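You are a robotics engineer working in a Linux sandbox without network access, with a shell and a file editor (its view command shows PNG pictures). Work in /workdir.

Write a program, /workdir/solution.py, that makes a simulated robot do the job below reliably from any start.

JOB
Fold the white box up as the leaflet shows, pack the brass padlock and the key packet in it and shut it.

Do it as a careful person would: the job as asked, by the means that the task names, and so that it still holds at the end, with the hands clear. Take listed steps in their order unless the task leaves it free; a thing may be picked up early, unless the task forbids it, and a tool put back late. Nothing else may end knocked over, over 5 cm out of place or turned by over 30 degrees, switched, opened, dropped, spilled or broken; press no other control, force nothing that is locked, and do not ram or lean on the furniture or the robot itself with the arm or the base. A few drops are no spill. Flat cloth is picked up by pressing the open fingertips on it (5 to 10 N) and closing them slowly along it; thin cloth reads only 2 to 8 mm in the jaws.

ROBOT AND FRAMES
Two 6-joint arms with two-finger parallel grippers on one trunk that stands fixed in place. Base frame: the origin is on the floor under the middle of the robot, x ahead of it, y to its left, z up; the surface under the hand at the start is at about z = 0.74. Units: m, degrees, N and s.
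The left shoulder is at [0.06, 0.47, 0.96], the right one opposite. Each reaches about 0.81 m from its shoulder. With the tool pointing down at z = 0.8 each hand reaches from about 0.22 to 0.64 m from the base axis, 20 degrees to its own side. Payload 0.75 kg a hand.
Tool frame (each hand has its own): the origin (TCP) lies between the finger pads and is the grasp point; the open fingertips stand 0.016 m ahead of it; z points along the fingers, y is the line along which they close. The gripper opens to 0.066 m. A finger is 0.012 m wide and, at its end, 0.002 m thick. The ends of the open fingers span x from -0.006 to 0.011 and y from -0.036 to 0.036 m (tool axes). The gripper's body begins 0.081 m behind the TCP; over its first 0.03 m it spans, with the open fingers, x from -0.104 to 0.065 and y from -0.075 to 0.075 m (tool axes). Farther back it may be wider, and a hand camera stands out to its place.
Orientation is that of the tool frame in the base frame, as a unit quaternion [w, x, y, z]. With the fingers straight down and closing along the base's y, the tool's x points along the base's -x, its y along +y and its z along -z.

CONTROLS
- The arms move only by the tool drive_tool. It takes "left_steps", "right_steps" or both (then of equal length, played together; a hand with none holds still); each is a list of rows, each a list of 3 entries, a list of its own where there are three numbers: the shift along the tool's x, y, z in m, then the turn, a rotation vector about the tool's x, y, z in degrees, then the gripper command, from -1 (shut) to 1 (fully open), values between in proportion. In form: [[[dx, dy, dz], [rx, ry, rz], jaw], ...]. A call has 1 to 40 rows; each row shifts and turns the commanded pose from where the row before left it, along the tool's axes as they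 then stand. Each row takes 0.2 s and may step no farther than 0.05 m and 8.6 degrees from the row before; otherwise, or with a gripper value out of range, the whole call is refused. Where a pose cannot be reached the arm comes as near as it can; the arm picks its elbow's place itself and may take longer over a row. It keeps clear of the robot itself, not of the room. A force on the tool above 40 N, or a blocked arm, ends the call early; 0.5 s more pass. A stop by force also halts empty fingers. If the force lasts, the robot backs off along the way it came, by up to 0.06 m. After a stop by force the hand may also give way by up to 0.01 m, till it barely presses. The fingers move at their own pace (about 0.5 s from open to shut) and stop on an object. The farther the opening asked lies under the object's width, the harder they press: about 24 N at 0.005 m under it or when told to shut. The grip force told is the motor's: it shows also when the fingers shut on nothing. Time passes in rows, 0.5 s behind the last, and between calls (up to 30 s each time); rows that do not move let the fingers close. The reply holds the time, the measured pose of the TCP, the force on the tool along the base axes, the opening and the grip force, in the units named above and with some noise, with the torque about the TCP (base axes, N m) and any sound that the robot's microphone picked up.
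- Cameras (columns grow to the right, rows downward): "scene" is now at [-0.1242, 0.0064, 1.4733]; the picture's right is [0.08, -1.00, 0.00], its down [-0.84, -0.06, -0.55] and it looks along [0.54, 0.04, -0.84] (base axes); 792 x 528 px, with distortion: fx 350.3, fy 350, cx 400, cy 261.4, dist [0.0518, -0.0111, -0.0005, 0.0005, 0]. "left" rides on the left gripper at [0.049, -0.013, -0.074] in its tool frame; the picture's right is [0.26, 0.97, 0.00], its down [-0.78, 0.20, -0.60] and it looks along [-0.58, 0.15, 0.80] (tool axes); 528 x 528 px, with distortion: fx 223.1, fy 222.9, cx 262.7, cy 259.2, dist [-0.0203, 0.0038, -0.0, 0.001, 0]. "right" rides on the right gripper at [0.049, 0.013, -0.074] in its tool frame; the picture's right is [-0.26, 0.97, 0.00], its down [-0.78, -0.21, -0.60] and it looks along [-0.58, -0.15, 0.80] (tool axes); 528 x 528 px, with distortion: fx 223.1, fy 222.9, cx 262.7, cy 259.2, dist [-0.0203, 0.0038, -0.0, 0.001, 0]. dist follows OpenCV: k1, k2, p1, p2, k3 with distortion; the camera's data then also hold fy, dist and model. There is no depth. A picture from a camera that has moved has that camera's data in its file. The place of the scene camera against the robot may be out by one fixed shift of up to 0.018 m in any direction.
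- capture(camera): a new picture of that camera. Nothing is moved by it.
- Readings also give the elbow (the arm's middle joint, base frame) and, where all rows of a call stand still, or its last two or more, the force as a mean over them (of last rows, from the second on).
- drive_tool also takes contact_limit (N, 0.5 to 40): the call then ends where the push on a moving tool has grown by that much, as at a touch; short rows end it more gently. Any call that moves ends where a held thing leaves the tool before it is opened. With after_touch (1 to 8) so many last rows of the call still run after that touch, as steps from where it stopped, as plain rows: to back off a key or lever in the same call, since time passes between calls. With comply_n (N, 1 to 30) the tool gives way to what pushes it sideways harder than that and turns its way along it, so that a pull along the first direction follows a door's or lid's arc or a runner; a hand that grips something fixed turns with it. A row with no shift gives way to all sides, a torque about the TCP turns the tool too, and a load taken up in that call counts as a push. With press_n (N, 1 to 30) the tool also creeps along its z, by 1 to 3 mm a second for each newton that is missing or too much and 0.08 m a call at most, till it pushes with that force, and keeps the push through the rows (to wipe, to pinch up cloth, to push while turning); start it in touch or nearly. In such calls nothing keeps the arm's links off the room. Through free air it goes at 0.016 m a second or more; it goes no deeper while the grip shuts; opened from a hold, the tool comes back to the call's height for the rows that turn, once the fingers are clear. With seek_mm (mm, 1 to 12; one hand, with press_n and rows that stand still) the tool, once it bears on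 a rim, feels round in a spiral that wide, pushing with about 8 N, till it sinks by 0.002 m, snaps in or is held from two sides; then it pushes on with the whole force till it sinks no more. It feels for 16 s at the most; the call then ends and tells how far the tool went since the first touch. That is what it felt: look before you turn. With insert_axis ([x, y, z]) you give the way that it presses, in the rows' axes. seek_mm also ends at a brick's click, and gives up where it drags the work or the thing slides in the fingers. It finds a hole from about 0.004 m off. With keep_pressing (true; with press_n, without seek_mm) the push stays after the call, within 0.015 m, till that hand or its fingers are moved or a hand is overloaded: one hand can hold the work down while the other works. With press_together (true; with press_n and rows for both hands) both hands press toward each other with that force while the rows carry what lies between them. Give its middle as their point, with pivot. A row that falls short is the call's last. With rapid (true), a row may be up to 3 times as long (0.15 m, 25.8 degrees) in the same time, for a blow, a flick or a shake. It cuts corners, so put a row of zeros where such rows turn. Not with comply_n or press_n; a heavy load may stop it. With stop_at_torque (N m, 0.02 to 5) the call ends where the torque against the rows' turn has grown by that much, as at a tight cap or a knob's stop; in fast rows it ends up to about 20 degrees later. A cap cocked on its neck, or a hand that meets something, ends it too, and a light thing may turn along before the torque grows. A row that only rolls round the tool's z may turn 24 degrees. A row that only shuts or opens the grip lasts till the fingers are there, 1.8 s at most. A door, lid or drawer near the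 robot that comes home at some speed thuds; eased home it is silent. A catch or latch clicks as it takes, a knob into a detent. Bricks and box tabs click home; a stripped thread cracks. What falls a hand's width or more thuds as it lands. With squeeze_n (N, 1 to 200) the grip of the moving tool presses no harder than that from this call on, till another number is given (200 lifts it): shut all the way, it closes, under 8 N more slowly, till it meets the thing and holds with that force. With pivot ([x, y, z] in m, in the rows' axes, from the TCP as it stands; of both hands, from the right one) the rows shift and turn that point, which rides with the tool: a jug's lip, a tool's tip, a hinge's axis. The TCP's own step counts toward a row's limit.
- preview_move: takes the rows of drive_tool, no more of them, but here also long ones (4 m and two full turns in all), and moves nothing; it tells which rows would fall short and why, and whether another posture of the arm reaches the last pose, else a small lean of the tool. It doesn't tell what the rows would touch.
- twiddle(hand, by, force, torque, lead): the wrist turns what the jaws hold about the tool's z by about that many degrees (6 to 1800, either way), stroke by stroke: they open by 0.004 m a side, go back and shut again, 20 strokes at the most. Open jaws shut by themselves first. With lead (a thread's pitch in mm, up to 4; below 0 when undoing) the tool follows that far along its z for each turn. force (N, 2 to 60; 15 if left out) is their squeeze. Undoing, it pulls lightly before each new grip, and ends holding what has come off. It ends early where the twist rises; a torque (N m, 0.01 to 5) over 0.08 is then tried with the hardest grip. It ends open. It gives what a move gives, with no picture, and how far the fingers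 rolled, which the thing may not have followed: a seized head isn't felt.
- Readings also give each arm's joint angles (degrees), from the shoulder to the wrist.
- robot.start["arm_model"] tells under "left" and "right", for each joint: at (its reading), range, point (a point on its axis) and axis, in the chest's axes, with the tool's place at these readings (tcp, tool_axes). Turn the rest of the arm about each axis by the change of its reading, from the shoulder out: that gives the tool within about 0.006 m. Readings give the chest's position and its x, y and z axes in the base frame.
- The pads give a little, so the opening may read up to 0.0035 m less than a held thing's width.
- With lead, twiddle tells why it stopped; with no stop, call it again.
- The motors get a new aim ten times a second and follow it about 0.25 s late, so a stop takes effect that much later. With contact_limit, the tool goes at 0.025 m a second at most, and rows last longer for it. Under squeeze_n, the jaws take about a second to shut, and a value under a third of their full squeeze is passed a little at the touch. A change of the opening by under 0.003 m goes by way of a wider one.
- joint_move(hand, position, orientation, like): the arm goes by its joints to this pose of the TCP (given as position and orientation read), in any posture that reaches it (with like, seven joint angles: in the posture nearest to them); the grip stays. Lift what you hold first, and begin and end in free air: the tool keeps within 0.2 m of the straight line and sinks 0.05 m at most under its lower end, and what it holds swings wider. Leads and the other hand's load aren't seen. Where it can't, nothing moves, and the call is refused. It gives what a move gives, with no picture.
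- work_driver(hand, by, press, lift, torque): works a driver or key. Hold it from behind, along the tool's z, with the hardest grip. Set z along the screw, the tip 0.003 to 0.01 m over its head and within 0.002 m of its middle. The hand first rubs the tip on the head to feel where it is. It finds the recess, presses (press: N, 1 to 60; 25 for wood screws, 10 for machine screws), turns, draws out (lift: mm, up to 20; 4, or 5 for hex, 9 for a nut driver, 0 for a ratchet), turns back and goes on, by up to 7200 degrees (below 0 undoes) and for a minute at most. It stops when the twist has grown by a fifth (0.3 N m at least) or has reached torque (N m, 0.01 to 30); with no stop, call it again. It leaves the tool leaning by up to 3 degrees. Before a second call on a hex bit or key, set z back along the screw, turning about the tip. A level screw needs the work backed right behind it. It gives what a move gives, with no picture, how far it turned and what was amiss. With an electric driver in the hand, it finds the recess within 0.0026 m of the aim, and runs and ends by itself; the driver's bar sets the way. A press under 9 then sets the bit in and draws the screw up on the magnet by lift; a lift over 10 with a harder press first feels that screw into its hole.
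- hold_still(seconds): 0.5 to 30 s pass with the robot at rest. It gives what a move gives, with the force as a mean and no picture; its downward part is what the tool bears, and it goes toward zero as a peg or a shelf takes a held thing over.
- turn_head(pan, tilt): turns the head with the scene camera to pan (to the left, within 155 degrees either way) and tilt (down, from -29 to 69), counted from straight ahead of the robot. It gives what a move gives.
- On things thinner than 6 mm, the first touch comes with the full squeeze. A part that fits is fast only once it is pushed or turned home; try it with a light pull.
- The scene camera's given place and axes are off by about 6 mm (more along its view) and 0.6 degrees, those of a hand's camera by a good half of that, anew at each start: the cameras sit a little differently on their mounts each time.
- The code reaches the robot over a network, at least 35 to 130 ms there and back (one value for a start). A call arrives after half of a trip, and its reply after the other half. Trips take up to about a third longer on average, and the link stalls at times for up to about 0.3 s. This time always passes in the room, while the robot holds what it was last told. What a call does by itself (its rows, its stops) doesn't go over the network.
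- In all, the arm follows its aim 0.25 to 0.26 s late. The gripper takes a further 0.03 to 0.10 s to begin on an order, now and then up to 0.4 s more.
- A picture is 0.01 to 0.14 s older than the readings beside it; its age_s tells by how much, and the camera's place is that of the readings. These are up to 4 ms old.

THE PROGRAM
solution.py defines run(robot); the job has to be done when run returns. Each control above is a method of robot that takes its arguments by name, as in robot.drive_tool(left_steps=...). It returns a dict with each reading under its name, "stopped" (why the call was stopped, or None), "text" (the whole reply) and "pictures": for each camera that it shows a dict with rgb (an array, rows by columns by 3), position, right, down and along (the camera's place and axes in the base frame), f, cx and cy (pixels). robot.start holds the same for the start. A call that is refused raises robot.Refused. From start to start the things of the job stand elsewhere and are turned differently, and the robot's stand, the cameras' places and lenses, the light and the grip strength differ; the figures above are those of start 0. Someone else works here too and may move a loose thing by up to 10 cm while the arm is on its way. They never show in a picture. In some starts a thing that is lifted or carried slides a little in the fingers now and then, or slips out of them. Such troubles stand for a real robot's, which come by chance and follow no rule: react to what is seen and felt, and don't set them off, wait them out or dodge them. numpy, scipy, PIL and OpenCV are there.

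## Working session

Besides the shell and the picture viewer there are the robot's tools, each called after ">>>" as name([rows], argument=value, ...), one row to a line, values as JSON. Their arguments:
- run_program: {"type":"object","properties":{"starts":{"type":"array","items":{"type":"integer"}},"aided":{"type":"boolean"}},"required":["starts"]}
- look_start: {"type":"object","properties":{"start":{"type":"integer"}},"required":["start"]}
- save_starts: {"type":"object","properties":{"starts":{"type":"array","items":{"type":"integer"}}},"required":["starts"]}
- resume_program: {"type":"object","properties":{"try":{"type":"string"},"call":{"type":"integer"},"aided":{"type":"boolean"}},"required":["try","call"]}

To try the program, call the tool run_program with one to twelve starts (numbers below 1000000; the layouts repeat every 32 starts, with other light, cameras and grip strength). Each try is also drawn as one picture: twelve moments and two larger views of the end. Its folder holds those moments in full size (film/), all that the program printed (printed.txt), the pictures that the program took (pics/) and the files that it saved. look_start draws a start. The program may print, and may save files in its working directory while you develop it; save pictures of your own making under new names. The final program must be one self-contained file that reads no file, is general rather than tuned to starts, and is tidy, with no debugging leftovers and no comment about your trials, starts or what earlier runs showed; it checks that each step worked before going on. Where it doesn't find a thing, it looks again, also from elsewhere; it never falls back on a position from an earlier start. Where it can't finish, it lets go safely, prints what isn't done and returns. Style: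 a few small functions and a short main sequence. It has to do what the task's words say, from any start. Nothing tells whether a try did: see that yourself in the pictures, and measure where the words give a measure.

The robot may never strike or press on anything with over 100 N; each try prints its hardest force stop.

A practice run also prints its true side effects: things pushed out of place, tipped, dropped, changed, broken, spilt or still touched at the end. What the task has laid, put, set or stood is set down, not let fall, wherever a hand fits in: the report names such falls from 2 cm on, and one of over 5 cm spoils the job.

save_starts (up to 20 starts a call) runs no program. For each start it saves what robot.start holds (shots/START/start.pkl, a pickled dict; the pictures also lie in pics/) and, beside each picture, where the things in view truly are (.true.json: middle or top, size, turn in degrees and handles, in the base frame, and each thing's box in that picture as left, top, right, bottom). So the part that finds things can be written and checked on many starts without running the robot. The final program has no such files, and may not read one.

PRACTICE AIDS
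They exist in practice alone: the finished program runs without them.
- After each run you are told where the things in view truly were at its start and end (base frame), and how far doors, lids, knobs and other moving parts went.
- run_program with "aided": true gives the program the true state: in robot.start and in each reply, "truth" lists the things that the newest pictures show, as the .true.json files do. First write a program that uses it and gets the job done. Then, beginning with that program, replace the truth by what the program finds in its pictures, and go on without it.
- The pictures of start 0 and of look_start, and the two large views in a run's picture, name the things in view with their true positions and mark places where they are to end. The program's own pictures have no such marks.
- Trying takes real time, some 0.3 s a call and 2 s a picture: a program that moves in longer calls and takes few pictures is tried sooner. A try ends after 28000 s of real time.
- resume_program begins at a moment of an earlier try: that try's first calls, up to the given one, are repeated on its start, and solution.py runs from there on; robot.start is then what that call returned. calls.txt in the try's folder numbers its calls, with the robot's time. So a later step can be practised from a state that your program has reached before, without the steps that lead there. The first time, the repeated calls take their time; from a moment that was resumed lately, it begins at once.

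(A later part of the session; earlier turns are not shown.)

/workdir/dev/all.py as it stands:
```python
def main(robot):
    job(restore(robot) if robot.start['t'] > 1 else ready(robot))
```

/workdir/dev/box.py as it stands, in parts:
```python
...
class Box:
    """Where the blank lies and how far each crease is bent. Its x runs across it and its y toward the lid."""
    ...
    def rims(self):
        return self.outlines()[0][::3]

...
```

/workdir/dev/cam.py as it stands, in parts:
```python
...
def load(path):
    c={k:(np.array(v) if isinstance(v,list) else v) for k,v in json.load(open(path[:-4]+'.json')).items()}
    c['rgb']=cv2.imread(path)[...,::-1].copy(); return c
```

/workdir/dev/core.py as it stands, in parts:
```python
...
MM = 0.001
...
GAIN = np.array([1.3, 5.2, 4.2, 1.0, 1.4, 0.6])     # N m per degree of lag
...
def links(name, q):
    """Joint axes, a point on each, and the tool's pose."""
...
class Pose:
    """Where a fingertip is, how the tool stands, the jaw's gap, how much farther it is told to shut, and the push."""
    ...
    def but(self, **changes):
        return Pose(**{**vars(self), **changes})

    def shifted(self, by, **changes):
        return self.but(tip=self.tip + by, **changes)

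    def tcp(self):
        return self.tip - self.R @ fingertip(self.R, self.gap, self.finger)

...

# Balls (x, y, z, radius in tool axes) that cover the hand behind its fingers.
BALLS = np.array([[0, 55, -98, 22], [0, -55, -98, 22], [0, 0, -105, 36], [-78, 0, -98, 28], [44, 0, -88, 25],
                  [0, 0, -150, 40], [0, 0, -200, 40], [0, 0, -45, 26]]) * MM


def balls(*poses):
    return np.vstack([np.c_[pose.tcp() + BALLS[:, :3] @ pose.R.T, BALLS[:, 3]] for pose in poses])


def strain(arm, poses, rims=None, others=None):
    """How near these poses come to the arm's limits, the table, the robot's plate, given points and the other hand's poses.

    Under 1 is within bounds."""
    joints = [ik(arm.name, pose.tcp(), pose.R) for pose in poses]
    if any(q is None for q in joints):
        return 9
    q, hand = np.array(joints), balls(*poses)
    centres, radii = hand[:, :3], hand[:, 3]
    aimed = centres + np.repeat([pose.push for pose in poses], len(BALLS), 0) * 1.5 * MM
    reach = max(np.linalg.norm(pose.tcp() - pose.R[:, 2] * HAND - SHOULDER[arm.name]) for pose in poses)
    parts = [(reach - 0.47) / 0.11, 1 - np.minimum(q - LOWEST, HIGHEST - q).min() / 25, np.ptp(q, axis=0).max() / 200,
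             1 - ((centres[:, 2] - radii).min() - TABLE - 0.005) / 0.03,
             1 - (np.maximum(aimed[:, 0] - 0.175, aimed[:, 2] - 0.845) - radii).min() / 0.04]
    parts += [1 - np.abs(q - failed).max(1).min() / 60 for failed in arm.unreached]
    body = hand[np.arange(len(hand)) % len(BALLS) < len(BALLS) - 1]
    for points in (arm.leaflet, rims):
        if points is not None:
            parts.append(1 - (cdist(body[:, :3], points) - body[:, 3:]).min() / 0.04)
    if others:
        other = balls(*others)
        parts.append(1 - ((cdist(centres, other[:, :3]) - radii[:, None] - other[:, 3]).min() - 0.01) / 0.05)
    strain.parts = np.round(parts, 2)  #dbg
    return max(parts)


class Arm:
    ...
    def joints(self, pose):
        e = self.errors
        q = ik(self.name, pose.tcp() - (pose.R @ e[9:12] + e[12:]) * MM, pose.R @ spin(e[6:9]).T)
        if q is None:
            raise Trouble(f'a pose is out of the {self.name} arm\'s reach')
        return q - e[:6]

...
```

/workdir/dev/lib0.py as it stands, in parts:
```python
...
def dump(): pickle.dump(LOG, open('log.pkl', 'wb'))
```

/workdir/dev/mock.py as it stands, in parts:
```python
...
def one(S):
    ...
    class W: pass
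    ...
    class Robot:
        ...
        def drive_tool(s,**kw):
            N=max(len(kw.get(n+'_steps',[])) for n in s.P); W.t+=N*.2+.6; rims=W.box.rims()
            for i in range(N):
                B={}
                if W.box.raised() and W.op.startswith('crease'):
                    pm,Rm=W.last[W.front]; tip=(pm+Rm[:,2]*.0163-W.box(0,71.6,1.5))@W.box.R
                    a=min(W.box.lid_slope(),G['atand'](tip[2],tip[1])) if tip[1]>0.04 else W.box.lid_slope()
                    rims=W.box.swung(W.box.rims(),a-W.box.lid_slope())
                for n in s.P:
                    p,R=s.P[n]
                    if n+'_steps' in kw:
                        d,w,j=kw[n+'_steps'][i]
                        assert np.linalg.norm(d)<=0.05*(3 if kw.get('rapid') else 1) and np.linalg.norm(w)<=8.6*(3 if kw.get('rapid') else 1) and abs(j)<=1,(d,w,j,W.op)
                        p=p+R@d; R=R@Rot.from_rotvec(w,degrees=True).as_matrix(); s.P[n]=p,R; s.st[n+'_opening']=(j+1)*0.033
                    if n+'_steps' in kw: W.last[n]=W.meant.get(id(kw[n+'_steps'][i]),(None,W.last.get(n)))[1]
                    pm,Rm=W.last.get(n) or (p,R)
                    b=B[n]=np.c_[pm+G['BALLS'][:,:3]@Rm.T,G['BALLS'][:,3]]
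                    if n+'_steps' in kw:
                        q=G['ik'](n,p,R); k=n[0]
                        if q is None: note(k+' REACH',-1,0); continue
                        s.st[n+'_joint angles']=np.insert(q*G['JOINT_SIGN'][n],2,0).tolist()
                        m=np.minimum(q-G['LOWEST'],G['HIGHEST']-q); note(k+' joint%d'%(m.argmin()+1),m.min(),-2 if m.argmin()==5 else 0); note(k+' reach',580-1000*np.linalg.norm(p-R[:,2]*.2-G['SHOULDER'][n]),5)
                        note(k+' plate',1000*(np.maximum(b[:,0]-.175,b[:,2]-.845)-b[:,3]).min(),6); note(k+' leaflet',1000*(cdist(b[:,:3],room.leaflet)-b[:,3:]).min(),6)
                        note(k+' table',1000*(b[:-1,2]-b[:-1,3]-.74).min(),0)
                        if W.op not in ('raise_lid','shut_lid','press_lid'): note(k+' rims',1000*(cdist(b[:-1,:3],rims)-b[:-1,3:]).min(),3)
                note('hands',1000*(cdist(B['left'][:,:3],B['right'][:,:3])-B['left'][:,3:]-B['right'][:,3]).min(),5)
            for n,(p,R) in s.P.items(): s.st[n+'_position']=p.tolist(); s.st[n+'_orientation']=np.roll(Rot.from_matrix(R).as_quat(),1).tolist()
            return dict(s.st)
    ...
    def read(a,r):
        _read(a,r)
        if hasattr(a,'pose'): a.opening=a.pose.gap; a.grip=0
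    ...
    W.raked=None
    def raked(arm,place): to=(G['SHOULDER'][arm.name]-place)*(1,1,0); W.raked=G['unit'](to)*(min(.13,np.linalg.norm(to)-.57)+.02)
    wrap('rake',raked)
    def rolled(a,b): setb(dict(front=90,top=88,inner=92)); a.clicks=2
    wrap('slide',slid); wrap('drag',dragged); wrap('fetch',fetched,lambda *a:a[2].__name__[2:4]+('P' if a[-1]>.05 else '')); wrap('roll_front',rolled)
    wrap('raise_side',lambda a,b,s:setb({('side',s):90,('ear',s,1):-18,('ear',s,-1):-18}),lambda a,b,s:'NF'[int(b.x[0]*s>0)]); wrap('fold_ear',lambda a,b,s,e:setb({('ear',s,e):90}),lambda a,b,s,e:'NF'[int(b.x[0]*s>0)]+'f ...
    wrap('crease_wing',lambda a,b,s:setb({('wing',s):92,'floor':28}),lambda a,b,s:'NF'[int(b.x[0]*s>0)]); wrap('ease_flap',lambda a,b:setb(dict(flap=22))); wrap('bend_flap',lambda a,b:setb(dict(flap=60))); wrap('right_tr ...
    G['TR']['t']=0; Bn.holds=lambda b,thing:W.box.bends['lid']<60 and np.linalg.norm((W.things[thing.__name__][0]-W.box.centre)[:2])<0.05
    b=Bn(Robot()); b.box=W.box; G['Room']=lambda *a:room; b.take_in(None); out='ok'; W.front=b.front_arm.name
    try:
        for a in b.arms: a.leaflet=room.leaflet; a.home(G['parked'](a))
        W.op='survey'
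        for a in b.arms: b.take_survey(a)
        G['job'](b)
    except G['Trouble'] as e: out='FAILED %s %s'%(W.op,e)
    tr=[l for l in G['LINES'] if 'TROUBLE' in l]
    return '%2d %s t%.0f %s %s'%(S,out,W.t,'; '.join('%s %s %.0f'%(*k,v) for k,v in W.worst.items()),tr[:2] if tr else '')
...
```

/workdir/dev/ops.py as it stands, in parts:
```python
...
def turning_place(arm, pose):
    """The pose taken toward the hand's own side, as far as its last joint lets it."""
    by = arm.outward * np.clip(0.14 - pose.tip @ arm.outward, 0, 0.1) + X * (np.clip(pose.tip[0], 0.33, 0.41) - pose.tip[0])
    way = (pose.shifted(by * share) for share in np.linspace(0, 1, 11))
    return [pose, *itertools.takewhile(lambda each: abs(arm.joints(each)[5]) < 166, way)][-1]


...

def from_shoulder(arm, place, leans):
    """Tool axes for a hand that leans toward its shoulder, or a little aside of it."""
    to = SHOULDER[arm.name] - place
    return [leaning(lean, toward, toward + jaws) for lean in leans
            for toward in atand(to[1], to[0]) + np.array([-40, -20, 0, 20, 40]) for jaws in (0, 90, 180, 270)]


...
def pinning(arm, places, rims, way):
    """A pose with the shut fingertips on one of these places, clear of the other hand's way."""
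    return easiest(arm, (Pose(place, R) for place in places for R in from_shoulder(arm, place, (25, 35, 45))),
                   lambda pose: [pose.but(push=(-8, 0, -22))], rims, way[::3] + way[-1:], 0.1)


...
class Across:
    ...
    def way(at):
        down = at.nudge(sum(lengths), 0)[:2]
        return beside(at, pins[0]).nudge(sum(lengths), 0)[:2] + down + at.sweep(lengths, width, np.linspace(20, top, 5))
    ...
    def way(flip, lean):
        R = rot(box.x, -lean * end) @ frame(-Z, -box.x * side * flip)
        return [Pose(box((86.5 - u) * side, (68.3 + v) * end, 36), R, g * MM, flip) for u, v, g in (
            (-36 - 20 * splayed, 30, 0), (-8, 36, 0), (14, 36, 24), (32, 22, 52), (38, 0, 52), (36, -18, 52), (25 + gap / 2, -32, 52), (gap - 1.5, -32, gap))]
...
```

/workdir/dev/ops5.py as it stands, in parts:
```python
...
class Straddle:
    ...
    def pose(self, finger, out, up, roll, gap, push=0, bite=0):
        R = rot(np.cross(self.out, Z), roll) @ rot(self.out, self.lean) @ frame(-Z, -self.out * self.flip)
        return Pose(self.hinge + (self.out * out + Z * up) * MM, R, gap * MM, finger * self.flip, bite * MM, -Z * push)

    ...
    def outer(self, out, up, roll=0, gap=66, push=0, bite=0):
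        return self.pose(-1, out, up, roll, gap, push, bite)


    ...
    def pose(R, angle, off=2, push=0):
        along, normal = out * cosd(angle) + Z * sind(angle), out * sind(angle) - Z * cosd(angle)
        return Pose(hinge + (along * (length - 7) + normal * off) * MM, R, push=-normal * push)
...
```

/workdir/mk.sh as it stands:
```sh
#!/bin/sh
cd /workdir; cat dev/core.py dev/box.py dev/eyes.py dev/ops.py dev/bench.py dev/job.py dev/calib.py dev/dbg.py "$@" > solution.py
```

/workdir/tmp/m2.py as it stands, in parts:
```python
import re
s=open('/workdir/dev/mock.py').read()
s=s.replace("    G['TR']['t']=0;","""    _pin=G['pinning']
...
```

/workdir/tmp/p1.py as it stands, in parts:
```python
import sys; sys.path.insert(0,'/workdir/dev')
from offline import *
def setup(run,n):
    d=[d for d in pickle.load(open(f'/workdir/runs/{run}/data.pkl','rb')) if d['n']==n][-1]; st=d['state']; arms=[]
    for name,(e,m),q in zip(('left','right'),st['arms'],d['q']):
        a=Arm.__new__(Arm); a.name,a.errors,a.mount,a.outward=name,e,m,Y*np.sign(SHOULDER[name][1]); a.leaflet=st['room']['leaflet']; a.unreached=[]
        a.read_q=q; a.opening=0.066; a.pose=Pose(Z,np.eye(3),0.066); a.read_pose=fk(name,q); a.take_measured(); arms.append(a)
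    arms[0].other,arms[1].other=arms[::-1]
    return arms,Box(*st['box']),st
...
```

```bash
cd /workdir && python3 - <<'E'
s=open('dev/mock.py').read()
s=s.replace("    b=Bn(Robot());","""    _e=G['easiest']; W.ch=[]
    def easiest(arm,options,way=lambda o:o,*a,**k):
        o=_e(arm,options,way,*a,**k); p=way(o)[0]; W.ch.append((W.op,arm.name[0],G['PLAN'][-1][:5],p.R[:,2].round(2).tolist(),p.R[:,0].round(2).tolist())); return o
    G['easiest']=easiest
    b=Bn(Robot());""")
s=s.replace("    tr=[l for","    pickle.dump(W.ch,open('/workdir/tmp/ch_%s_%d.pkl'%(os.environ.get('TAG','x'),S),'wb'))\n    tr=[l for")
open('dev/mock.py','w').write(s)
E
./mk.sh dev/all.py; TAG=a OMP_NUM_THREADS=1 python3 dev/mock.py | cut -c1-200 | grep -v "ok t[0-9]* *$"
python3 - <<'E'
import sys; sys.path.insert(0,'/workdir/dev'); from sub import sub
sub('core.py','''# Balls (x, y, z, radius in tool axes) that cover the hand behind its fingers.
BALLS = np.array([[0, 55, -98, 22], [0, -55, -98, 22], [0, 0, -105, 36], [-78, 0, -98, 28], [44, 0, -88, 25],
                  [0, 0, -150, 40], [0, 0, -200, 40], [0, 0, -45, 26]]) * MM
''','''# Balls (x, y, z, radius in tool axes) that cover the hand's body and, the last two, the roots of its fingers.
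BALLS = np.array([[0, 55, -98, 22], [0, -55, -98, 22], [0, 0, -105, 36], [-78, 0, -98, 28], [44, 0, -88, 25],
                  [0, 0, -150, 40], [0, 0, -200, 40], [0, 0, -45, 26], [0, 0, -45, 26]]) * MM
SPREAD = np.outer([0] * 7 + [0.5, -0.5], Y)
''')
sub('core.py','pose.tcp() + BALLS[:, :3] @ pose.R.T','pose.tcp() + (BALLS[:, :3] + SPREAD * pose.gap) @ pose.R.T')
sub('core.py','< len(BALLS) - 1]','< len(BALLS) - 2]')
sub('ops.py','''def from_shoulder(arm, place, leans):''','''def from_shoulder(arm, place, leans, turn=90):''')
sub('ops.py','''for jaws in (0, 90, 180, 270)]''','''for jaws in range(0, 360, turn)]''')
sub('ops.py','from_shoulder(arm, place, (25, 35, 45))','from_shoulder(arm, place, range(25, 46, 5), 45)')
s=open('/workdir/dev/mock.py').read()
s=s.replace("pm+G['BALLS'][:,:3]@Rm.T","pm+(G['BALLS'][:,:3]+G['SPREAD']*s.st[n+'_opening'])@Rm.T").replace('b[:-1,','b[:-2,')
open('/workdir/dev/mock.py','w').write(s)
E
./mk.sh dev/all.py; echo ----; TAG=b OMP_NUM_THREADS=1 python3 dev/mock.py | cut -c1-200 | grep -v "ok t[0-9]* *$"
cat > tmp/cmp.py <<'E'
import pickle,collections,sys,numpy as np
A,B=sys.argv[1:3]; C=collections.defaultdict(list)
for S in range(32):
    a,b=(pickle.load(open(f'/workdir/tmp/ch_{t}_{S}.pkl','rb')) for t in (A,B))
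    if len(a)!=len(b): print('len',S,len(a),len(b)); continue
    k=collections.Counter()
    for x,y in zip(a,b):
        k[x[0]]+=1; key=(x[0],k[x[0]] if x[0][:4] not in ('fetc','slid','drag') else 0)
        C[key].append((x[3:]!=y[3:],float(x[2][1:]),float(y[2][1:])))
for k,v in C.items():
    v=np.array(v,float); 
    if v[:,0].any() or abs(v[:,1]-v[:,2]).max()>0.02: print(k,'changed %d/%d'%(v[:,0].sum(),len(v)),'strain mean %.2f>%.2f max %.2f>%.2f'%(v[:,1].mean(),v[:,2].mean(),v[:,1].max(),v[:,2].max()))
E
python3 tmp/cmp.py a b
```

```text
 1 ok t668 fold_earNf l plate 4 
 6 ok t696 survey l joint5 -1; raise_sideF r reach -13; raise_sideF r joint2 -0; fold_earFb l reach -2; after fold_earFb l reach -2; roll_front l reach 1; after roll_front l reach -3; crease_wingN l r
10 ok t716 fold_earFf r leaflet 2 
12 ok t666 raise_sideF r leaflet 2 
17 ok t699 rake l leaflet -16; rake l reach -3 
19 ok t674 fetchdl l joint5 -9 
28 ok t679 raise_sideN l reach -4 
----
 1 ok t666 fold_earNf l plate 4 
 6 ok t700 survey l joint5 -1; raise_sideN l joint6 -7; after raise_sideN l rims -11; after raise_sideN l joint6 -7; raise_sideF r reach -13; raise_sideF r joint2 -0; fold_earFb l reach -2; after fold
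10 ok t715 fold_earFf r leaflet 2 
12 ok t663 raise_sideF r leaflet 2 
13 ok t677 crease_wingN l joint5 -4; after crease_wingN l joint5 -4 
17 ok t696 rake l leaflet -12; rake l reach -3; crease_wingN l joint5 -4; after crease_wingN l joint5 -4 
18 ok t672 survey r plate 1 
19 ok t670 fetchdl l joint5 -9 
25 ok t679 crease_wingN l joint5 -3; after crease_wingN l joint5 -3 
26 ok t661 crease_wingN l joint5 -4; after crease_wingN l joint5 -4 
28 ok t675 raise_sideN l reach -4; crease_wingN l joint5 -4; after crease_wingN l joint5 -4 
('raise_sideN', 2) changed 25/32 strain mean 0.50>0.50 max 0.81>0.81
('raise_sideF', 2) changed 32/32 strain mean 0.41>0.45 max 0.50>0.50
('roll_front', 3) changed 32/32 strain mean 0.47>0.47 max 0.47>0.48
('roll_front', 4) changed 1/32 strain mean 0.70>0.70 max 0.93>0.93
('ease_flap', 2) changed 29/32 strain mean 0.54>0.59 max 0.67>0.67
('crease_wingF', 2) changed 32/32 strain mean 0.54>0.51 max 0.77>0.69
('crease_wingN', 2) changed 13/32 strain mean 0.71>0.67 max 0.99>0.87
```

```bash
cd /workdir && python3 - <<'E'
import sys; sys.path.insert(0,'/workdir/dev'); from sub import sub
sub('ops.py','''    """A pose with the shut fingertips on one of these places, clear of the other hand's way."""
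    return easiest(arm, (Pose(place, R) for place in places for R in from_shoulder(arm, place, range(25, 46, 5), 45)),
                   lambda pose: [pose.but(push=(-8, 0, -22))], rims, way[::3] + way[-1:], 0.1)
''','''    """A pose with the shut fingertips on one of these places, clear of the other hand's way. Where room is tight, more are tried."""
    others = way[::3] + way[-1:]
    for finer in (1, 2):
        pins = (Pose(place, R, push=(-8, 0, -22)) for place in places for R in from_shoulder(arm, place, range(25, 46, 10 // finer), 90 // finer))
        pin = easiest(arm, pins, lambda pose: [pose], rims, others, 0.1)
        if strain(arm, [pin], rims, others) < 0.9:
            break
    return pin.but(push=(0, 0, 0))
''')
E
./mk.sh dev/all.py; TAG=b OMP_NUM_THREADS=1 python3 dev/mock.py | cut -c1-400 | grep -v "ok t[0-9]* *$"; python3 tmp/cmp.py a b; python3 -c "
import pickle
for t in 'ab': print(*[c for c in pickle.load(open(f'/workdir/tmp/ch_{t}_6.pkl','rb')) if c[0][:6] in ('crease','raise_','ease_f')],sep='\n'); print()"
```

```text
 1 ok t667 fold_earNf l plate 4 
 6 ok t698 survey l joint5 -1; raise_sideF r reach -13; raise_sideF r joint2 -0; fold_earFb l reach -2; after fold_earFb l reach -2; roll_front l reach 1; after roll_front l reach -3; crease_wingN l joint5 -12; after crease_wingN l joint5 -12 
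10 ok t716 fold_earFf r leaflet 2 
12 ok t664 raise_sideF r leaflet 2 
17 ok t697 rake l leaflet -12; rake l reach -3 
18 ok t678 survey r plate 1 
19 ok t672 fetchdl l joint5 -9 
28 ok t676 raise_sideN l reach -4 
len 6 49 50
('raise_sideN', 2) changed 1/31 strain mean 0.49>0.50 max 0.77>0.77
('raise_sideF', 2) changed 1/31 strain mean 0.41>0.42 max 0.50>0.51
('ease_flap', 2) changed 29/31 strain mean 0.54>0.59 max 0.67>0.67
('raise_sideN', 'r', 'r0.63', [0.17, 0.31, -0.93], [0.18, 0.92, 0.34])
('raise_sideN', 'l', 'l0.81', [0.29, -0.65, -0.71], [-0.91, -0.4, -0.0])
('raise_sideF', 'r', 'r1.07', [-0.08, 0.64, -0.76], [-0.07, -0.77, -0.64])
('raise_sideF', 'l', 'l0.33', [0.11, -0.41, -0.91], [0.96, 0.27, 0.0])
('ease_flap', 'r', 'r0.52', [-0.34, 0.1, -0.93], [-0.94, -0.04, 0.34])
('ease_flap', 'l', 'l0.57', [0.15, -0.55, -0.82], [0.22, -0.79, 0.57])
('raise_lid', 'r', 'r0.84', [0.34, 0.63, -0.7], [-0.94, 0.23, -0.25])
('raise_lid', 'l', 'l0.45', [0.03, -0.42, -0.91], [0.06, -0.9, 0.42])
('crease_wingF', 'r', 'r0.75', [-0.08, 0.64, -0.76], [-0.07, -0.77, -0.64])
('crease_wingF', 'l', 'l0.58', [0.45, -0.35, -0.82], [0.61, 0.79, 0.0])
('crease_wingN', 'r', 'r0.54', [0.09, 0.5, -0.86], [-0.05, 0.87, 0.5])
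('crease_wingN', 'l', 'l0.99', [0.26, -0.66, -0.71], [0.93, 0.37, 0.0])

('raise_sideN', 'r', 'r0.63', [0.17, 0.31, -0.93], [0.18, 0.92, 0.34])
('raise_sideN', 'l', 'l0.81', [0.29, -0.65, -0.71], [-0.91, -0.4, -0.0])
('raise_sideF', 'r', 'r1.07', [-0.08, 0.64, -0.76], [-0.07, -0.77, -0.64])
('raise_sideF', 'l', 'l0.33', [0.11, -0.41, -0.91], [0.96, 0.27, 0.0])
('ease_flap', 'r', 'r0.52', [-0.34, 0.1, -0.93], [-0.94, -0.04, 0.34])
('ease_flap', 'l', 'l0.57', [0.15, -0.55, -0.82], [0.22, -0.79, 0.57])
('raise_lid', 'r', 'r0.84', [0.34, 0.63, -0.7], [-0.94, 0.23, -0.25])
('raise_lid', 'l', 'l0.45', [0.03, -0.42, -0.91], [0.06, -0.9, 0.42])
('crease_wingF', 'r', 'r0.75', [-0.08, 0.64, -0.76], [-0.07, -0.77, -0.64])
('crease_wingF', 'l', 'l0.58', [0.45, -0.35, -0.82], [0.61, 0.79, 0.0])
('crease_wingN', 'r', 'r0.54', [0.09, 0.5, -0.86], [-0.05, 0.87, 0.5])
('crease_wingN', 'l', 'l0.99', [0.26, -0.66, -0.71], [0.93, 0.37, 0.0])
('crease_wingN', 'l', 'l0.84', [0.47, -0.53, -0.71], [-0.86, -0.09, -0.5])
```

```bash
cd /workdir && python3 - <<'E'
import sys; sys.path.insert(0,'/workdir/dev'); from sub import sub
sub('ops.py','''        pin = easiest(arm, pins, lambda pose: [pose], rims, others, 0.1)
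''','''        pin = easiest(arm, pins, lambda pose: [pose, pose.shifted(Z * 0.08 * (finer - 1))], rims, others, 0.1)
''')
E
./mk.sh dev/all.py; TAG=b OMP_NUM_THREADS=1 python3 dev/mock.py 6 0 1 2| cut -c1-400 ; python3 -c "
import pickle
for S in (6,0,1,2):
  for t in 'ab': print(S,t,*[c for c in pickle.load(open(f'/workdir/tmp/ch_{t}_{S}.pkl','rb')) if c[1]=='l' and (c[0][:6] in ('ease_f',) or S==6 and c[0]=='crease_wingN')])"
```

```text
 6 ok t698 survey l joint5 -1; raise_sideF r reach -13; raise_sideF r joint2 -0; fold_earFb l reach -2; after fold_earFb l reach -2; roll_front l reach 1; after roll_front l reach -3; crease_wingN l joint5 -12; after crease_wingN l joint5 -12 
 0 ok t671  
 1 ok t667 fold_earNf l plate 4 
 2 ok t671  
6 a ('ease_flap', 'l', 'l0.57', [0.15, -0.55, -0.82], [0.22, -0.79, 0.57]) ('crease_wingN', 'l', 'l0.99', [0.26, -0.66, -0.71], [0.93, 0.37, 0.0])
6 b ('ease_flap', 'l', 'l0.57', [0.15, -0.55, -0.82], [0.22, -0.79, 0.57]) ('crease_wingN', 'l', 'l0.99', [0.26, -0.66, -0.71], [0.93, 0.37, 0.0]) ('crease_wingN', 'l', 'l0.84', [0.47, -0.53, -0.71], [-0.86, -0.09, -0.5])
0 a ('ease_flap', 'l', 'l0.53', [0.12, -0.56, -0.82], [0.17, -0.8, 0.57])
0 b ('ease_flap', 'l', 'l0.58', [0.12, -0.56, -0.82], [0.98, 0.21, -0.0])
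1 a ('ease_flap', 'l', 'l0.54', [0.54, -0.19, -0.82], [0.78, -0.26, 0.57])
1 b ('ease_flap', 'l', 'l0.59', [0.11, -0.56, -0.82], [0.98, 0.19, -0.0])
2 a ('ease_flap', 'l', 'l0.55', [0.11, -0.56, -0.82], [0.15, -0.81, 0.57])
2 b ('ease_flap', 'l', 'l0.59', [0.11, -0.56, -0.82], [0.98, 0.18, -0.0])
```

```bash
cd /workdir && python3 - <<'E'
import sys; sys.path.insert(0,'/workdir/dev'); from sub import sub
sub('ops.py','''        pin = easiest(arm, pins, lambda pose: [pose, pose.shifted(Z * 0.08 * (finer - 1))], rims, others, 0.1)
''','''        pin = easiest(arm, pins, lambda pose: [pose], rims, others, 0.1)
''')
sub('ops.py','''    """The pose taken toward the hand's own side, as far as its last joint lets it."""
''','''    """The pose taken toward the hand's own side, as far as its wrist lets it."""
    def free(each):
        q = arm.joints(each)
        return q[4] > 12 and abs(q[5]) < 166
''')
sub('ops.py','''    way = (pose.shifted(by * share) for share in np.linspace(0, 1, 11))
    return [pose, *itertools.takewhile(lambda each: abs(arm.joints(each)[5]) < 166, way)][-1]
''','''    return [pose, *itertools.takewhile(free, (pose.shifted(by * share) for share in np.linspace(0, 1, 11)))][-1]
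''')
E
./mk.sh dev/all.py; TAG=b OMP_NUM_THREADS=1 python3 dev/mock.py | cut -c1-400 | grep -v "ok t[0-9]* *$"; python3 tmp/cmp.py a b; sed -n 12,40p runs/100_start105/log.txt | sed 's/ \+/ /g' | cut -c1-200
```

```text
 1 ok t667 fold_earNf l plate 4 
 6 ok t696 survey l joint5 -0; raise_sideF r reach -13; raise_sideF r joint2 -0; fold_earFb l reach -2; after fold_earFb l reach -2; roll_front l reach 1; after roll_front l reach -3 
10 ok t716 fold_earFf r leaflet 2 
12 ok t664 raise_sideF r leaflet 2 
17 ok t697 rake l leaflet -12; rake l reach -3 
18 ok t678 survey r plate 1 
19 ok t672 fetchdl l joint5 -9 
28 ok t676 raise_sideN l reach -4 
len 6 49 50
('raise_sideN', 2) changed 1/31 strain mean 0.49>0.50 max 0.77>0.77
('raise_sideF', 2) changed 1/31 strain mean 0.41>0.42 max 0.50>0.51
('ease_flap', 2) changed 29/31 strain mean 0.54>0.59 max 0.67>0.67
 here l e[0 0 2] r[0 0 0] F[-4 2 4] g65.9/0
 grip l e[1 0 2] r[0 0 0] F[-14 8 6] g42.2/32
 found packet 0.71 [497 219] 90 d[-2 0] 1
 found padlock 0.70 [313 217] 270 d[-4 -3] 0
look#97 0.99 t142 box 353 -215 170 d[0 1] 0.4 
 ! 147.9 stopped in row 5 (right hand): the force on the tool passed its limit at 40 N (the readings are from after the
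 TROUBLE drag the arms were stopped: stopped in row 5 (right hand): the force on the tool passed its lim t148 box 357 -212 170 -
 rehome False l e[-5 -5 0] r[0 0 0] F[-10 9 0] g65.8/0
look#112 0.99 t159 box 357 -212 170 d[-1 0] 0.8 
 ! 165.3 stopped in row 6 (right hand): the force on the tool passed its limit at 40 N (the readings are from after the
 TROUBLE drag the arms were stopped: stopped in row 6 (right hand): the force on the tool passed its lim t165 box 362 -208 170 -
 rehome False l e[-6 -3 0] r[0 0 0] F[-8 9 0] g65.8/0
look#127 0.99 t176 box 361 -209 170 d[0 0] 0.9 
look#134 1.00 t187 box 371 -101 171 d[-2 0] 0.8 
 rehome False l e[-3 -2 5] r[0 0 0] F[11 -3 -2] g65.8/0
look#142 0.98 t198 box 374 -27 173 d[-2 -1] 0.1 
raise_side ('side', -1)
 rehome False r e[-7 7 4] r[0 0 0] F[-13 -9 0] g66.0/0
 F21 >19@13 off 1 1st(-1 L=25) 2nd(-5 L=35) L=136 lf=-2 lb=-2 [-27. 28.] held L=150 lf=-41 lb=-37 [-23. 16.] F[10. 3. 18.]
look#164 0.98 t243 box 370 -21 173 d[-2 0] -0.1 L=89(-1) lf=-21(-1) lb=-19(-0) 
 rehome False r e[-2 -8 -1] r[0 0 0] F[-9 -8 2] g46.0/0
look#173 0.99 t256 box 398 -30 180 d[-2 1] -0.1 
raise_side ('side', 1)
 F23 >25@13 off -0 1st(-2 R=20) 2nd(-4 R=32) R=138 rf=-6 rb=-6 [-29. 26.] held R=158 rf=-68 rb=-64 [-35. 18.] F[ 1. 2. 18.]
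 rehome False l e[ 5 3 -1] r[0 0 0] F[ 8 -7 -4] g66.2/0
look#195 0.94 t304 box 395 -27 181 d[-1 1] 0.2 R=94(-1) rf=-38(-1) rb=-35(+0) 
look#203 0.93 t315 box 380 -29 180 d[-2 0] 0.7 R=90(+0) 
fold_ear ('ear', 1, 1)
 pinched t330 box 381 -27 181 rb=161 r e[ 2 0 -1] r[0 0 0] F[4 3 1] g17.6/1
```

```bash
cd /workdir && sed -n 96,132p runs/100_start105/calls.txt | cut -c1-200; cat > tmp/p4.py <<'E'
import sys; sys.path.insert(0,'/workdir/tmp')
from p1 import *
for n in (97,112,127):
    arms,box,st=setup('100_start105',n)
    goal=Box((0.378,-0.025),box.yaw,box.bends)
    by = goal.centre - box.centre
    by *= min(1.2, 0.12 / np.linalg.norm(by))
    place = box(0, 50, 3) - by * 0.15
    arm = arms[int(place[1] + by[1] / 2 < 0)]
    here, there = easiest(arm, ([Pose(place + by * t, R, 0.03) for t in (0, 1)] for R in from_shoulder(arm, place, (15, 30, 45))), rims=box.rims())
    strain(arm,[here,there])
    q=arm.joints(here); axes,points,_,_=links(arm.name,q); L=np.cross(axes,here.tip-points); K=np.linalg.inv(L.T@(L/np.degrees(GAIN)[:,None]))/1000
    print(n,place.round(3).tolist(),here.R[:,2].round(2).tolist(),here.R[:,0].round(2).tolist(),q.round(),strain.parts.tolist(),K.diagonal().round(1))
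E
python3 tmp/p4.py
```

```text
96 142.4 s capture
97 142.5 s capture
98 145.1 s drive_tool
99 146.5 s drive_tool
100 147.9 s drive_tool
101 149.4 s drive_tool
102 151.8 s drive_tool
103 152.8 s hold_still
104 153.6 s joint_move
105 154.6 s hold_still
106 155.4 s joint_move
107 157.5 s drive_tool
108 158.3 s joint_move
109 159.1 s drive_tool
110 159.2 s capture
111 159.2 s capture
112 159.3 s capture
113 162.2 s drive_tool
114 163.6 s drive_tool
115 165.3 s drive_tool
116 166.7 s drive_tool
117 169.1 s drive_tool
118 170.1 s hold_still
119 170.9 s joint_move
120 171.9 s hold_still
121 172.7 s joint_move
122 174.7 s drive_tool
123 175.4 s joint_move
124 176.2 s drive_tool
125 176.2 s capture
126 176.3 s capture
127 176.4 s capture
128 179.1 s drive_tool
129 180.4 s drive_tool
130 185.0 s drive_tool
131 187.0 s drive_tool
132 187.1 s capture
97 [0.352, -0.277, 0.743] [0.5, -0.06, -0.87] [-0.11, -0.99, 0.0] [ 48.  23. 137. -85.  26.  48.] [-0.78, 0.51, 0.15, 0.41, -0.13, -4.75] [1.9 0.7 4. ]
112 [0.356, -0.274, 0.743] [0.5, -0.06, -0.87] [-0.11, -0.99, -0.0] [ 47.  23. 136. -84.  26.  46.] [-0.75, 0.51, 0.15, 0.41, -0.13, -4.71] [1.9 0.7 3.9]
127 [0.361, -0.271, 0.743] [0.07, 0.25, -0.97] [-0.28, -0.93, -0.26] [ 27.  23. 127.  31.  24. -71.] [-0.63, 0.58, 0.14, -0.12, -1.64, -3.34] [1.  1.  3.5]
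```

```bash
cd /workdir && grep -c "TROUBLE drag" runs/09[3-9]_*/log.txt runs/100_*/log.txt | grep -v ":0"; grep -B3 -A3 "TROUBLE drag" runs/09[3-9]_*/log.txt | sed 's/ \+/ /g' | grep -v "  ! \| ! " | cut -c1-190 | head -40
```

```text
runs/097_start30/log.txt:1
runs/097_start35/log.txt:1
runs/098_start30/log.txt:1
runs/100_start105/log.txt:2
runs/097_start30/log.txt- found padlock 0.71 [334 219] 90 d[-2 -1] 2
runs/097_start30/log.txt-look#86 0.98 t127 box 362 -201 152 d[0 0] 0.1 
runs/097_start30/log.txt: TROUBLE drag the arms were stopped: stopped in row 6 (right hand): the force on the tool passed its lim t132 box 369 -194 152 -
runs/097_start30/log.txt-look#99 0.99 t142 box 368 -194 152 d[ 0 -1] 0.0 
runs/097_start30/log.txt-look#106 0.99 t153 box 377 -90 152 d[ 0 -1] 0.2 
runs/097_start30/log.txt-look#113 0.96 t163 box 381 -28 151 d[0 0] 0.3 
--
runs/097_start35/log.txt- found padlock 0.70 [ 457 -427] 90 d[3 0] 2
runs/097_start35/log.txt-look#129 1.00 t206 box 465 -178 348 d[0 0] 0.4 l0.97[ 1. 0.8 0.8 0.1 -4.2 -1.8 -0. ] l1.11[ 1.1 1. 0.7 -0. -4.2 -1.7 -0.4]
runs/097_start35/log.txt: TROUBLE drag the arms were stopped: stopped in row 9 (right hand): the force on the tool passed its lim t214 box 478 -159 347 -
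runs/097_start35/log.txt-look#142 0.99 t225 box 477 -160 347 d[0 1] 0.8 
runs/097_start35/log.txt-look#149 1.00 t236 box 482 -51 345 d[-1 0] 0.2 
runs/097_start35/log.txt-look#156 1.00 t248 box 478 -24 344 d[-1 0] 0.8 
--
runs/098_start30/log.txt- found padlock 0.73 [335 221] 90 d[-2 0] -1
runs/098_start30/log.txt-look#86 0.98 t125 box 362 -201 152 d[0 0] 0.0 
runs/098_start30/log.txt: TROUBLE drag the arms were stopped: stopped in row 6 (right hand): the force on the tool passed its lim t131 box 368 -196 152 -
runs/098_start30/log.txt-look#99 0.99 t140 box 367 -196 152 d[0 0] 0.1 
runs/098_start30/log.txt-look#106 0.99 t151 box 376 -95 153 d[0 0] 0.2 
runs/098_start30/log.txt-look#113 0.96 t161 box 379 -26 154 d[-1 -1] 0.1 
```

```bash
cd /workdir && cat dev/all.py dev/x1.py dev/state.py mk.sh; cat > tmp/p5.py <<'E'
import sys; sys.path.insert(0,'/workdir/tmp')
from p1 import *
for run,n,gy in (('100_start105',97,-0.025),('098_start30',86,-0.025),('098_start30',99,-0.025),('097_start35',129,0.025),('097_start35',142,0.025)):
    arms,box,st=setup(run,n)
    goal=Box((np.clip(box.centre[0],0.378,0.387) if gy<0 else 0.47,gy),box.yaw,box.bends)
    by = goal.centre - box.centre
    by *= min(1.2, 0.12 / np.linalg.norm(by))
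    place = box(0, 50, 3) - by * 0.15
    arm = arms[int(place[1] + by[1] / 2 < 0)]
    for up in (0.3,1):
        here, there = easiest(arm, ([Pose(place + by * t, R, 0.03) for t in (0, 1)] for R in from_shoulder(arm, place, (15, 30, 45))), rims=box.rims(),upright=up)
        strain(arm,[here,there])
        q=arm.joints(here); axes,points,_,_=links(arm.name,q); L=np.cross(axes,here.tip-points); K=np.linalg.inv(L.T@(L/np.degrees(GAIN)[:,None]))/1000
        Jv=np.cross(axes,here.tcp()-points); J=np.c_[Jv,axes]; A=np.linalg.inv(J)[:3]
        print(run,n,up,place.round(3).tolist(),here.R[:,2].round(2).tolist(),q.round(),strain.parts.tolist(),K.diagonal().round(1),np.linalg.norm(A,axis=0).round(1))
E
python3 tmp/p5.py
```

```text
def main(robot):
    job(restore(robot) if robot.start['t'] > 1 else ready(robot))
def main(robot):
    bench = restore(robot)
    bench.attempt(roll_front, bench.front_arm, bench.box)
import sys,pickle,numpy as np,base64,zlib
# state.py RUN:CALL ... -> dev/calib.py holds the bench's knowledge at the last look up to that call, keyed by robot time
S={}
for a in sys.argv[1:]:
    run,call=a.split(':'); D=[d for d in pickle.load(open(f'/workdir/runs/{run}/data.pkl','rb')) if 'state' in d and d['n']<=int(call)]
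    t=float(open(f'/workdir/runs/{run}/calls.txt').read().split('\n')[[l.split(' ')[0] for l in open(f'/workdir/runs/{run}/calls.txt')].index(call)].split()[1])
    d=D[-1]; import json,glob; J=json.load(open(sorted(glob.glob(f'/workdir/runs/{run}/pics/*_scene.json'))[-1])); S[t,J['f']+J['cx']*7]=d['state']; print(run,d['n'],d['tag'],t)
open('/workdir/dev/calib.py','w').write('STATES=%r\n'%base64.b64encode(zlib.compress(pickle.dumps(S))))
#!/bin/sh
cd /workdir; cat dev/core.py dev/box.py dev/eyes.py dev/ops.py dev/bench.py dev/job.py dev/calib.py dev/dbg.py "$@" > solution.py
100_start105 97 0.3 [0.352, -0.277, 0.743] [0.5, -0.06, -0.87] [ 48.  23. 137. -85.  26.  48.] [-0.78, 0.51, 0.15, 0.41, -0.13, -4.75] [1.9 0.7 4. ] [3.6 4.  3.7 9.  1.3 9.4]
100_start105 97 1 [0.352, -0.277, 0.743] [0.07, 0.25, -0.97] [ 27.  22. 130.  32.  23. -73.] [-0.69, 0.62, 0.14, -0.12, -1.42, -3.44] [1.  1.  3.8] [3.2 3.7 3.8 4.7 3.3 6.1]
098_start30 86 0.3 [0.34, -0.26, 0.743] [0.5, -0.03, -0.87] [ 53.  24. 136. -87.  25.  48.] [-0.76, 0.51, 0.15, 0.41, 0.04, -5.42] [1.8 0.8 3.9] [3.6 4.  3.7 9.3 1.3 9.6]
098_start30 86 1 [0.34, -0.26, 0.743] [0.06, 0.25, -0.97] [ 32.  22. 129.  29.  21. -72.] [-0.66, 0.62, 0.14, -0.12, -1.12, -3.94] [0.9 1.  3.8] [3.2 3.7 3.9 4.7 3.4 6.2]
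098_start30 99 0.3 [0.345, -0.255, 0.743] [0.06, 0.25, -0.97] [ 32.  23. 128.  28.  22. -70.] [-0.61, 0.59, 0.13, -0.12, -1.25, -3.89] [0.9 1.  3.6] [3.1 3.6 3.9 4.3 3.4 5.9]
098_start30 99 1 [0.345, -0.255, 0.743] [0.06, 0.25, -0.97] [ 32.  23. 128.  28.  22. -70.] [-0.61, 0.59, 0.13, -0.12, -1.25, -3.89] [0.9 1.  3.6] [3.1 3.6 3.9 4.3 3.4 5.9]
097_start35 129 0.3 [0.478, -0.142, 0.743] [0.1, 0.49, -0.87] [29. 42. 92. 44. 35.  4.] [0.52, 0.31, 0.13, 0.41, -4.69, -1.72] [1.1 1.  1.7] [2.2 3.3 5.1 3.3 2.7 4.5]
097_start35 129 1 [0.478, -0.142, 0.743] [0.1, 0.49, -0.87] [29. 42. 92. 44. 35.  4.] [0.52, 0.31, 0.13, 0.41, -4.69, -1.72] [1.1 1.  1.7] [2.2 3.3 5.1 3.3 2.7 4.5]
097_start35 142 0.3 [0.491, -0.124, 0.743] [0.14, 0.69, -0.71] [  26.   45.   93.   75.   38. -116.] [0.4, 0.34, 0.12, 0.28, -4.48, -2.13] [1.4 1.3 1.6] [2.2 3.3 5.  4.3 1.7 5.3]
097_start35 142 1 [0.491, -0.124, 0.743] [0.26, 0.43, -0.87] [ 34.  42.  92.  33.  25. -54.] [0.57, 0.62, 0.15, 0.02, -4.38, -2.7] [1.4 1.1 1.8] [2.2 3.3 5.1 4.3 3.  5.4]
```

```bash
cd /workdir && python3 - <<'E'
import sys; sys.path.insert(0,'/workdir/dev'); from sub import sub
sub('ops.py','''    here, there = easiest(arm, ([Pose(place + by * t, R, 0.03) for t in (0, 1)] for R in from_shoulder(arm, place, (15, 30, 45))), rims=box.rims())
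''','''    ways = ([Pose(place + by * t, R, 0.03) for t in (0, 1)] for R in from_shoulder(arm, place, (15, 30, 45)))
    here, there = easiest(arm, ways, rims=box.rims(), upright=0.8)
''')
E
./mk.sh dev/all.py; TAG=c OMP_NUM_THREADS=1 python3 dev/mock.py | cut -c1-400 | grep -v "ok t[0-9]* *$"; python3 tmp/cmp.py b c
```

```text
 1 ok t667 fold_earNf l plate 4 
 6 ok t696 survey l joint5 -0; raise_sideF r reach -13; raise_sideF r joint2 -0; fold_earFb l reach -2; after fold_earFb l reach -2; roll_front l reach 1; after roll_front l reach -3 
10 ok t716 fold_earFf r leaflet 2 
12 ok t664 raise_sideF r leaflet 2 
17 ok t697 rake l leaflet -12; rake l reach -3 
18 ok t678 survey r plate 1 
19 ok t672 fetchdl l joint5 -9 
28 ok t676 raise_sideN l reach -4 
('drag', 0) changed 2/37 strain mean 0.36>0.37 max 0.73>0.73
```

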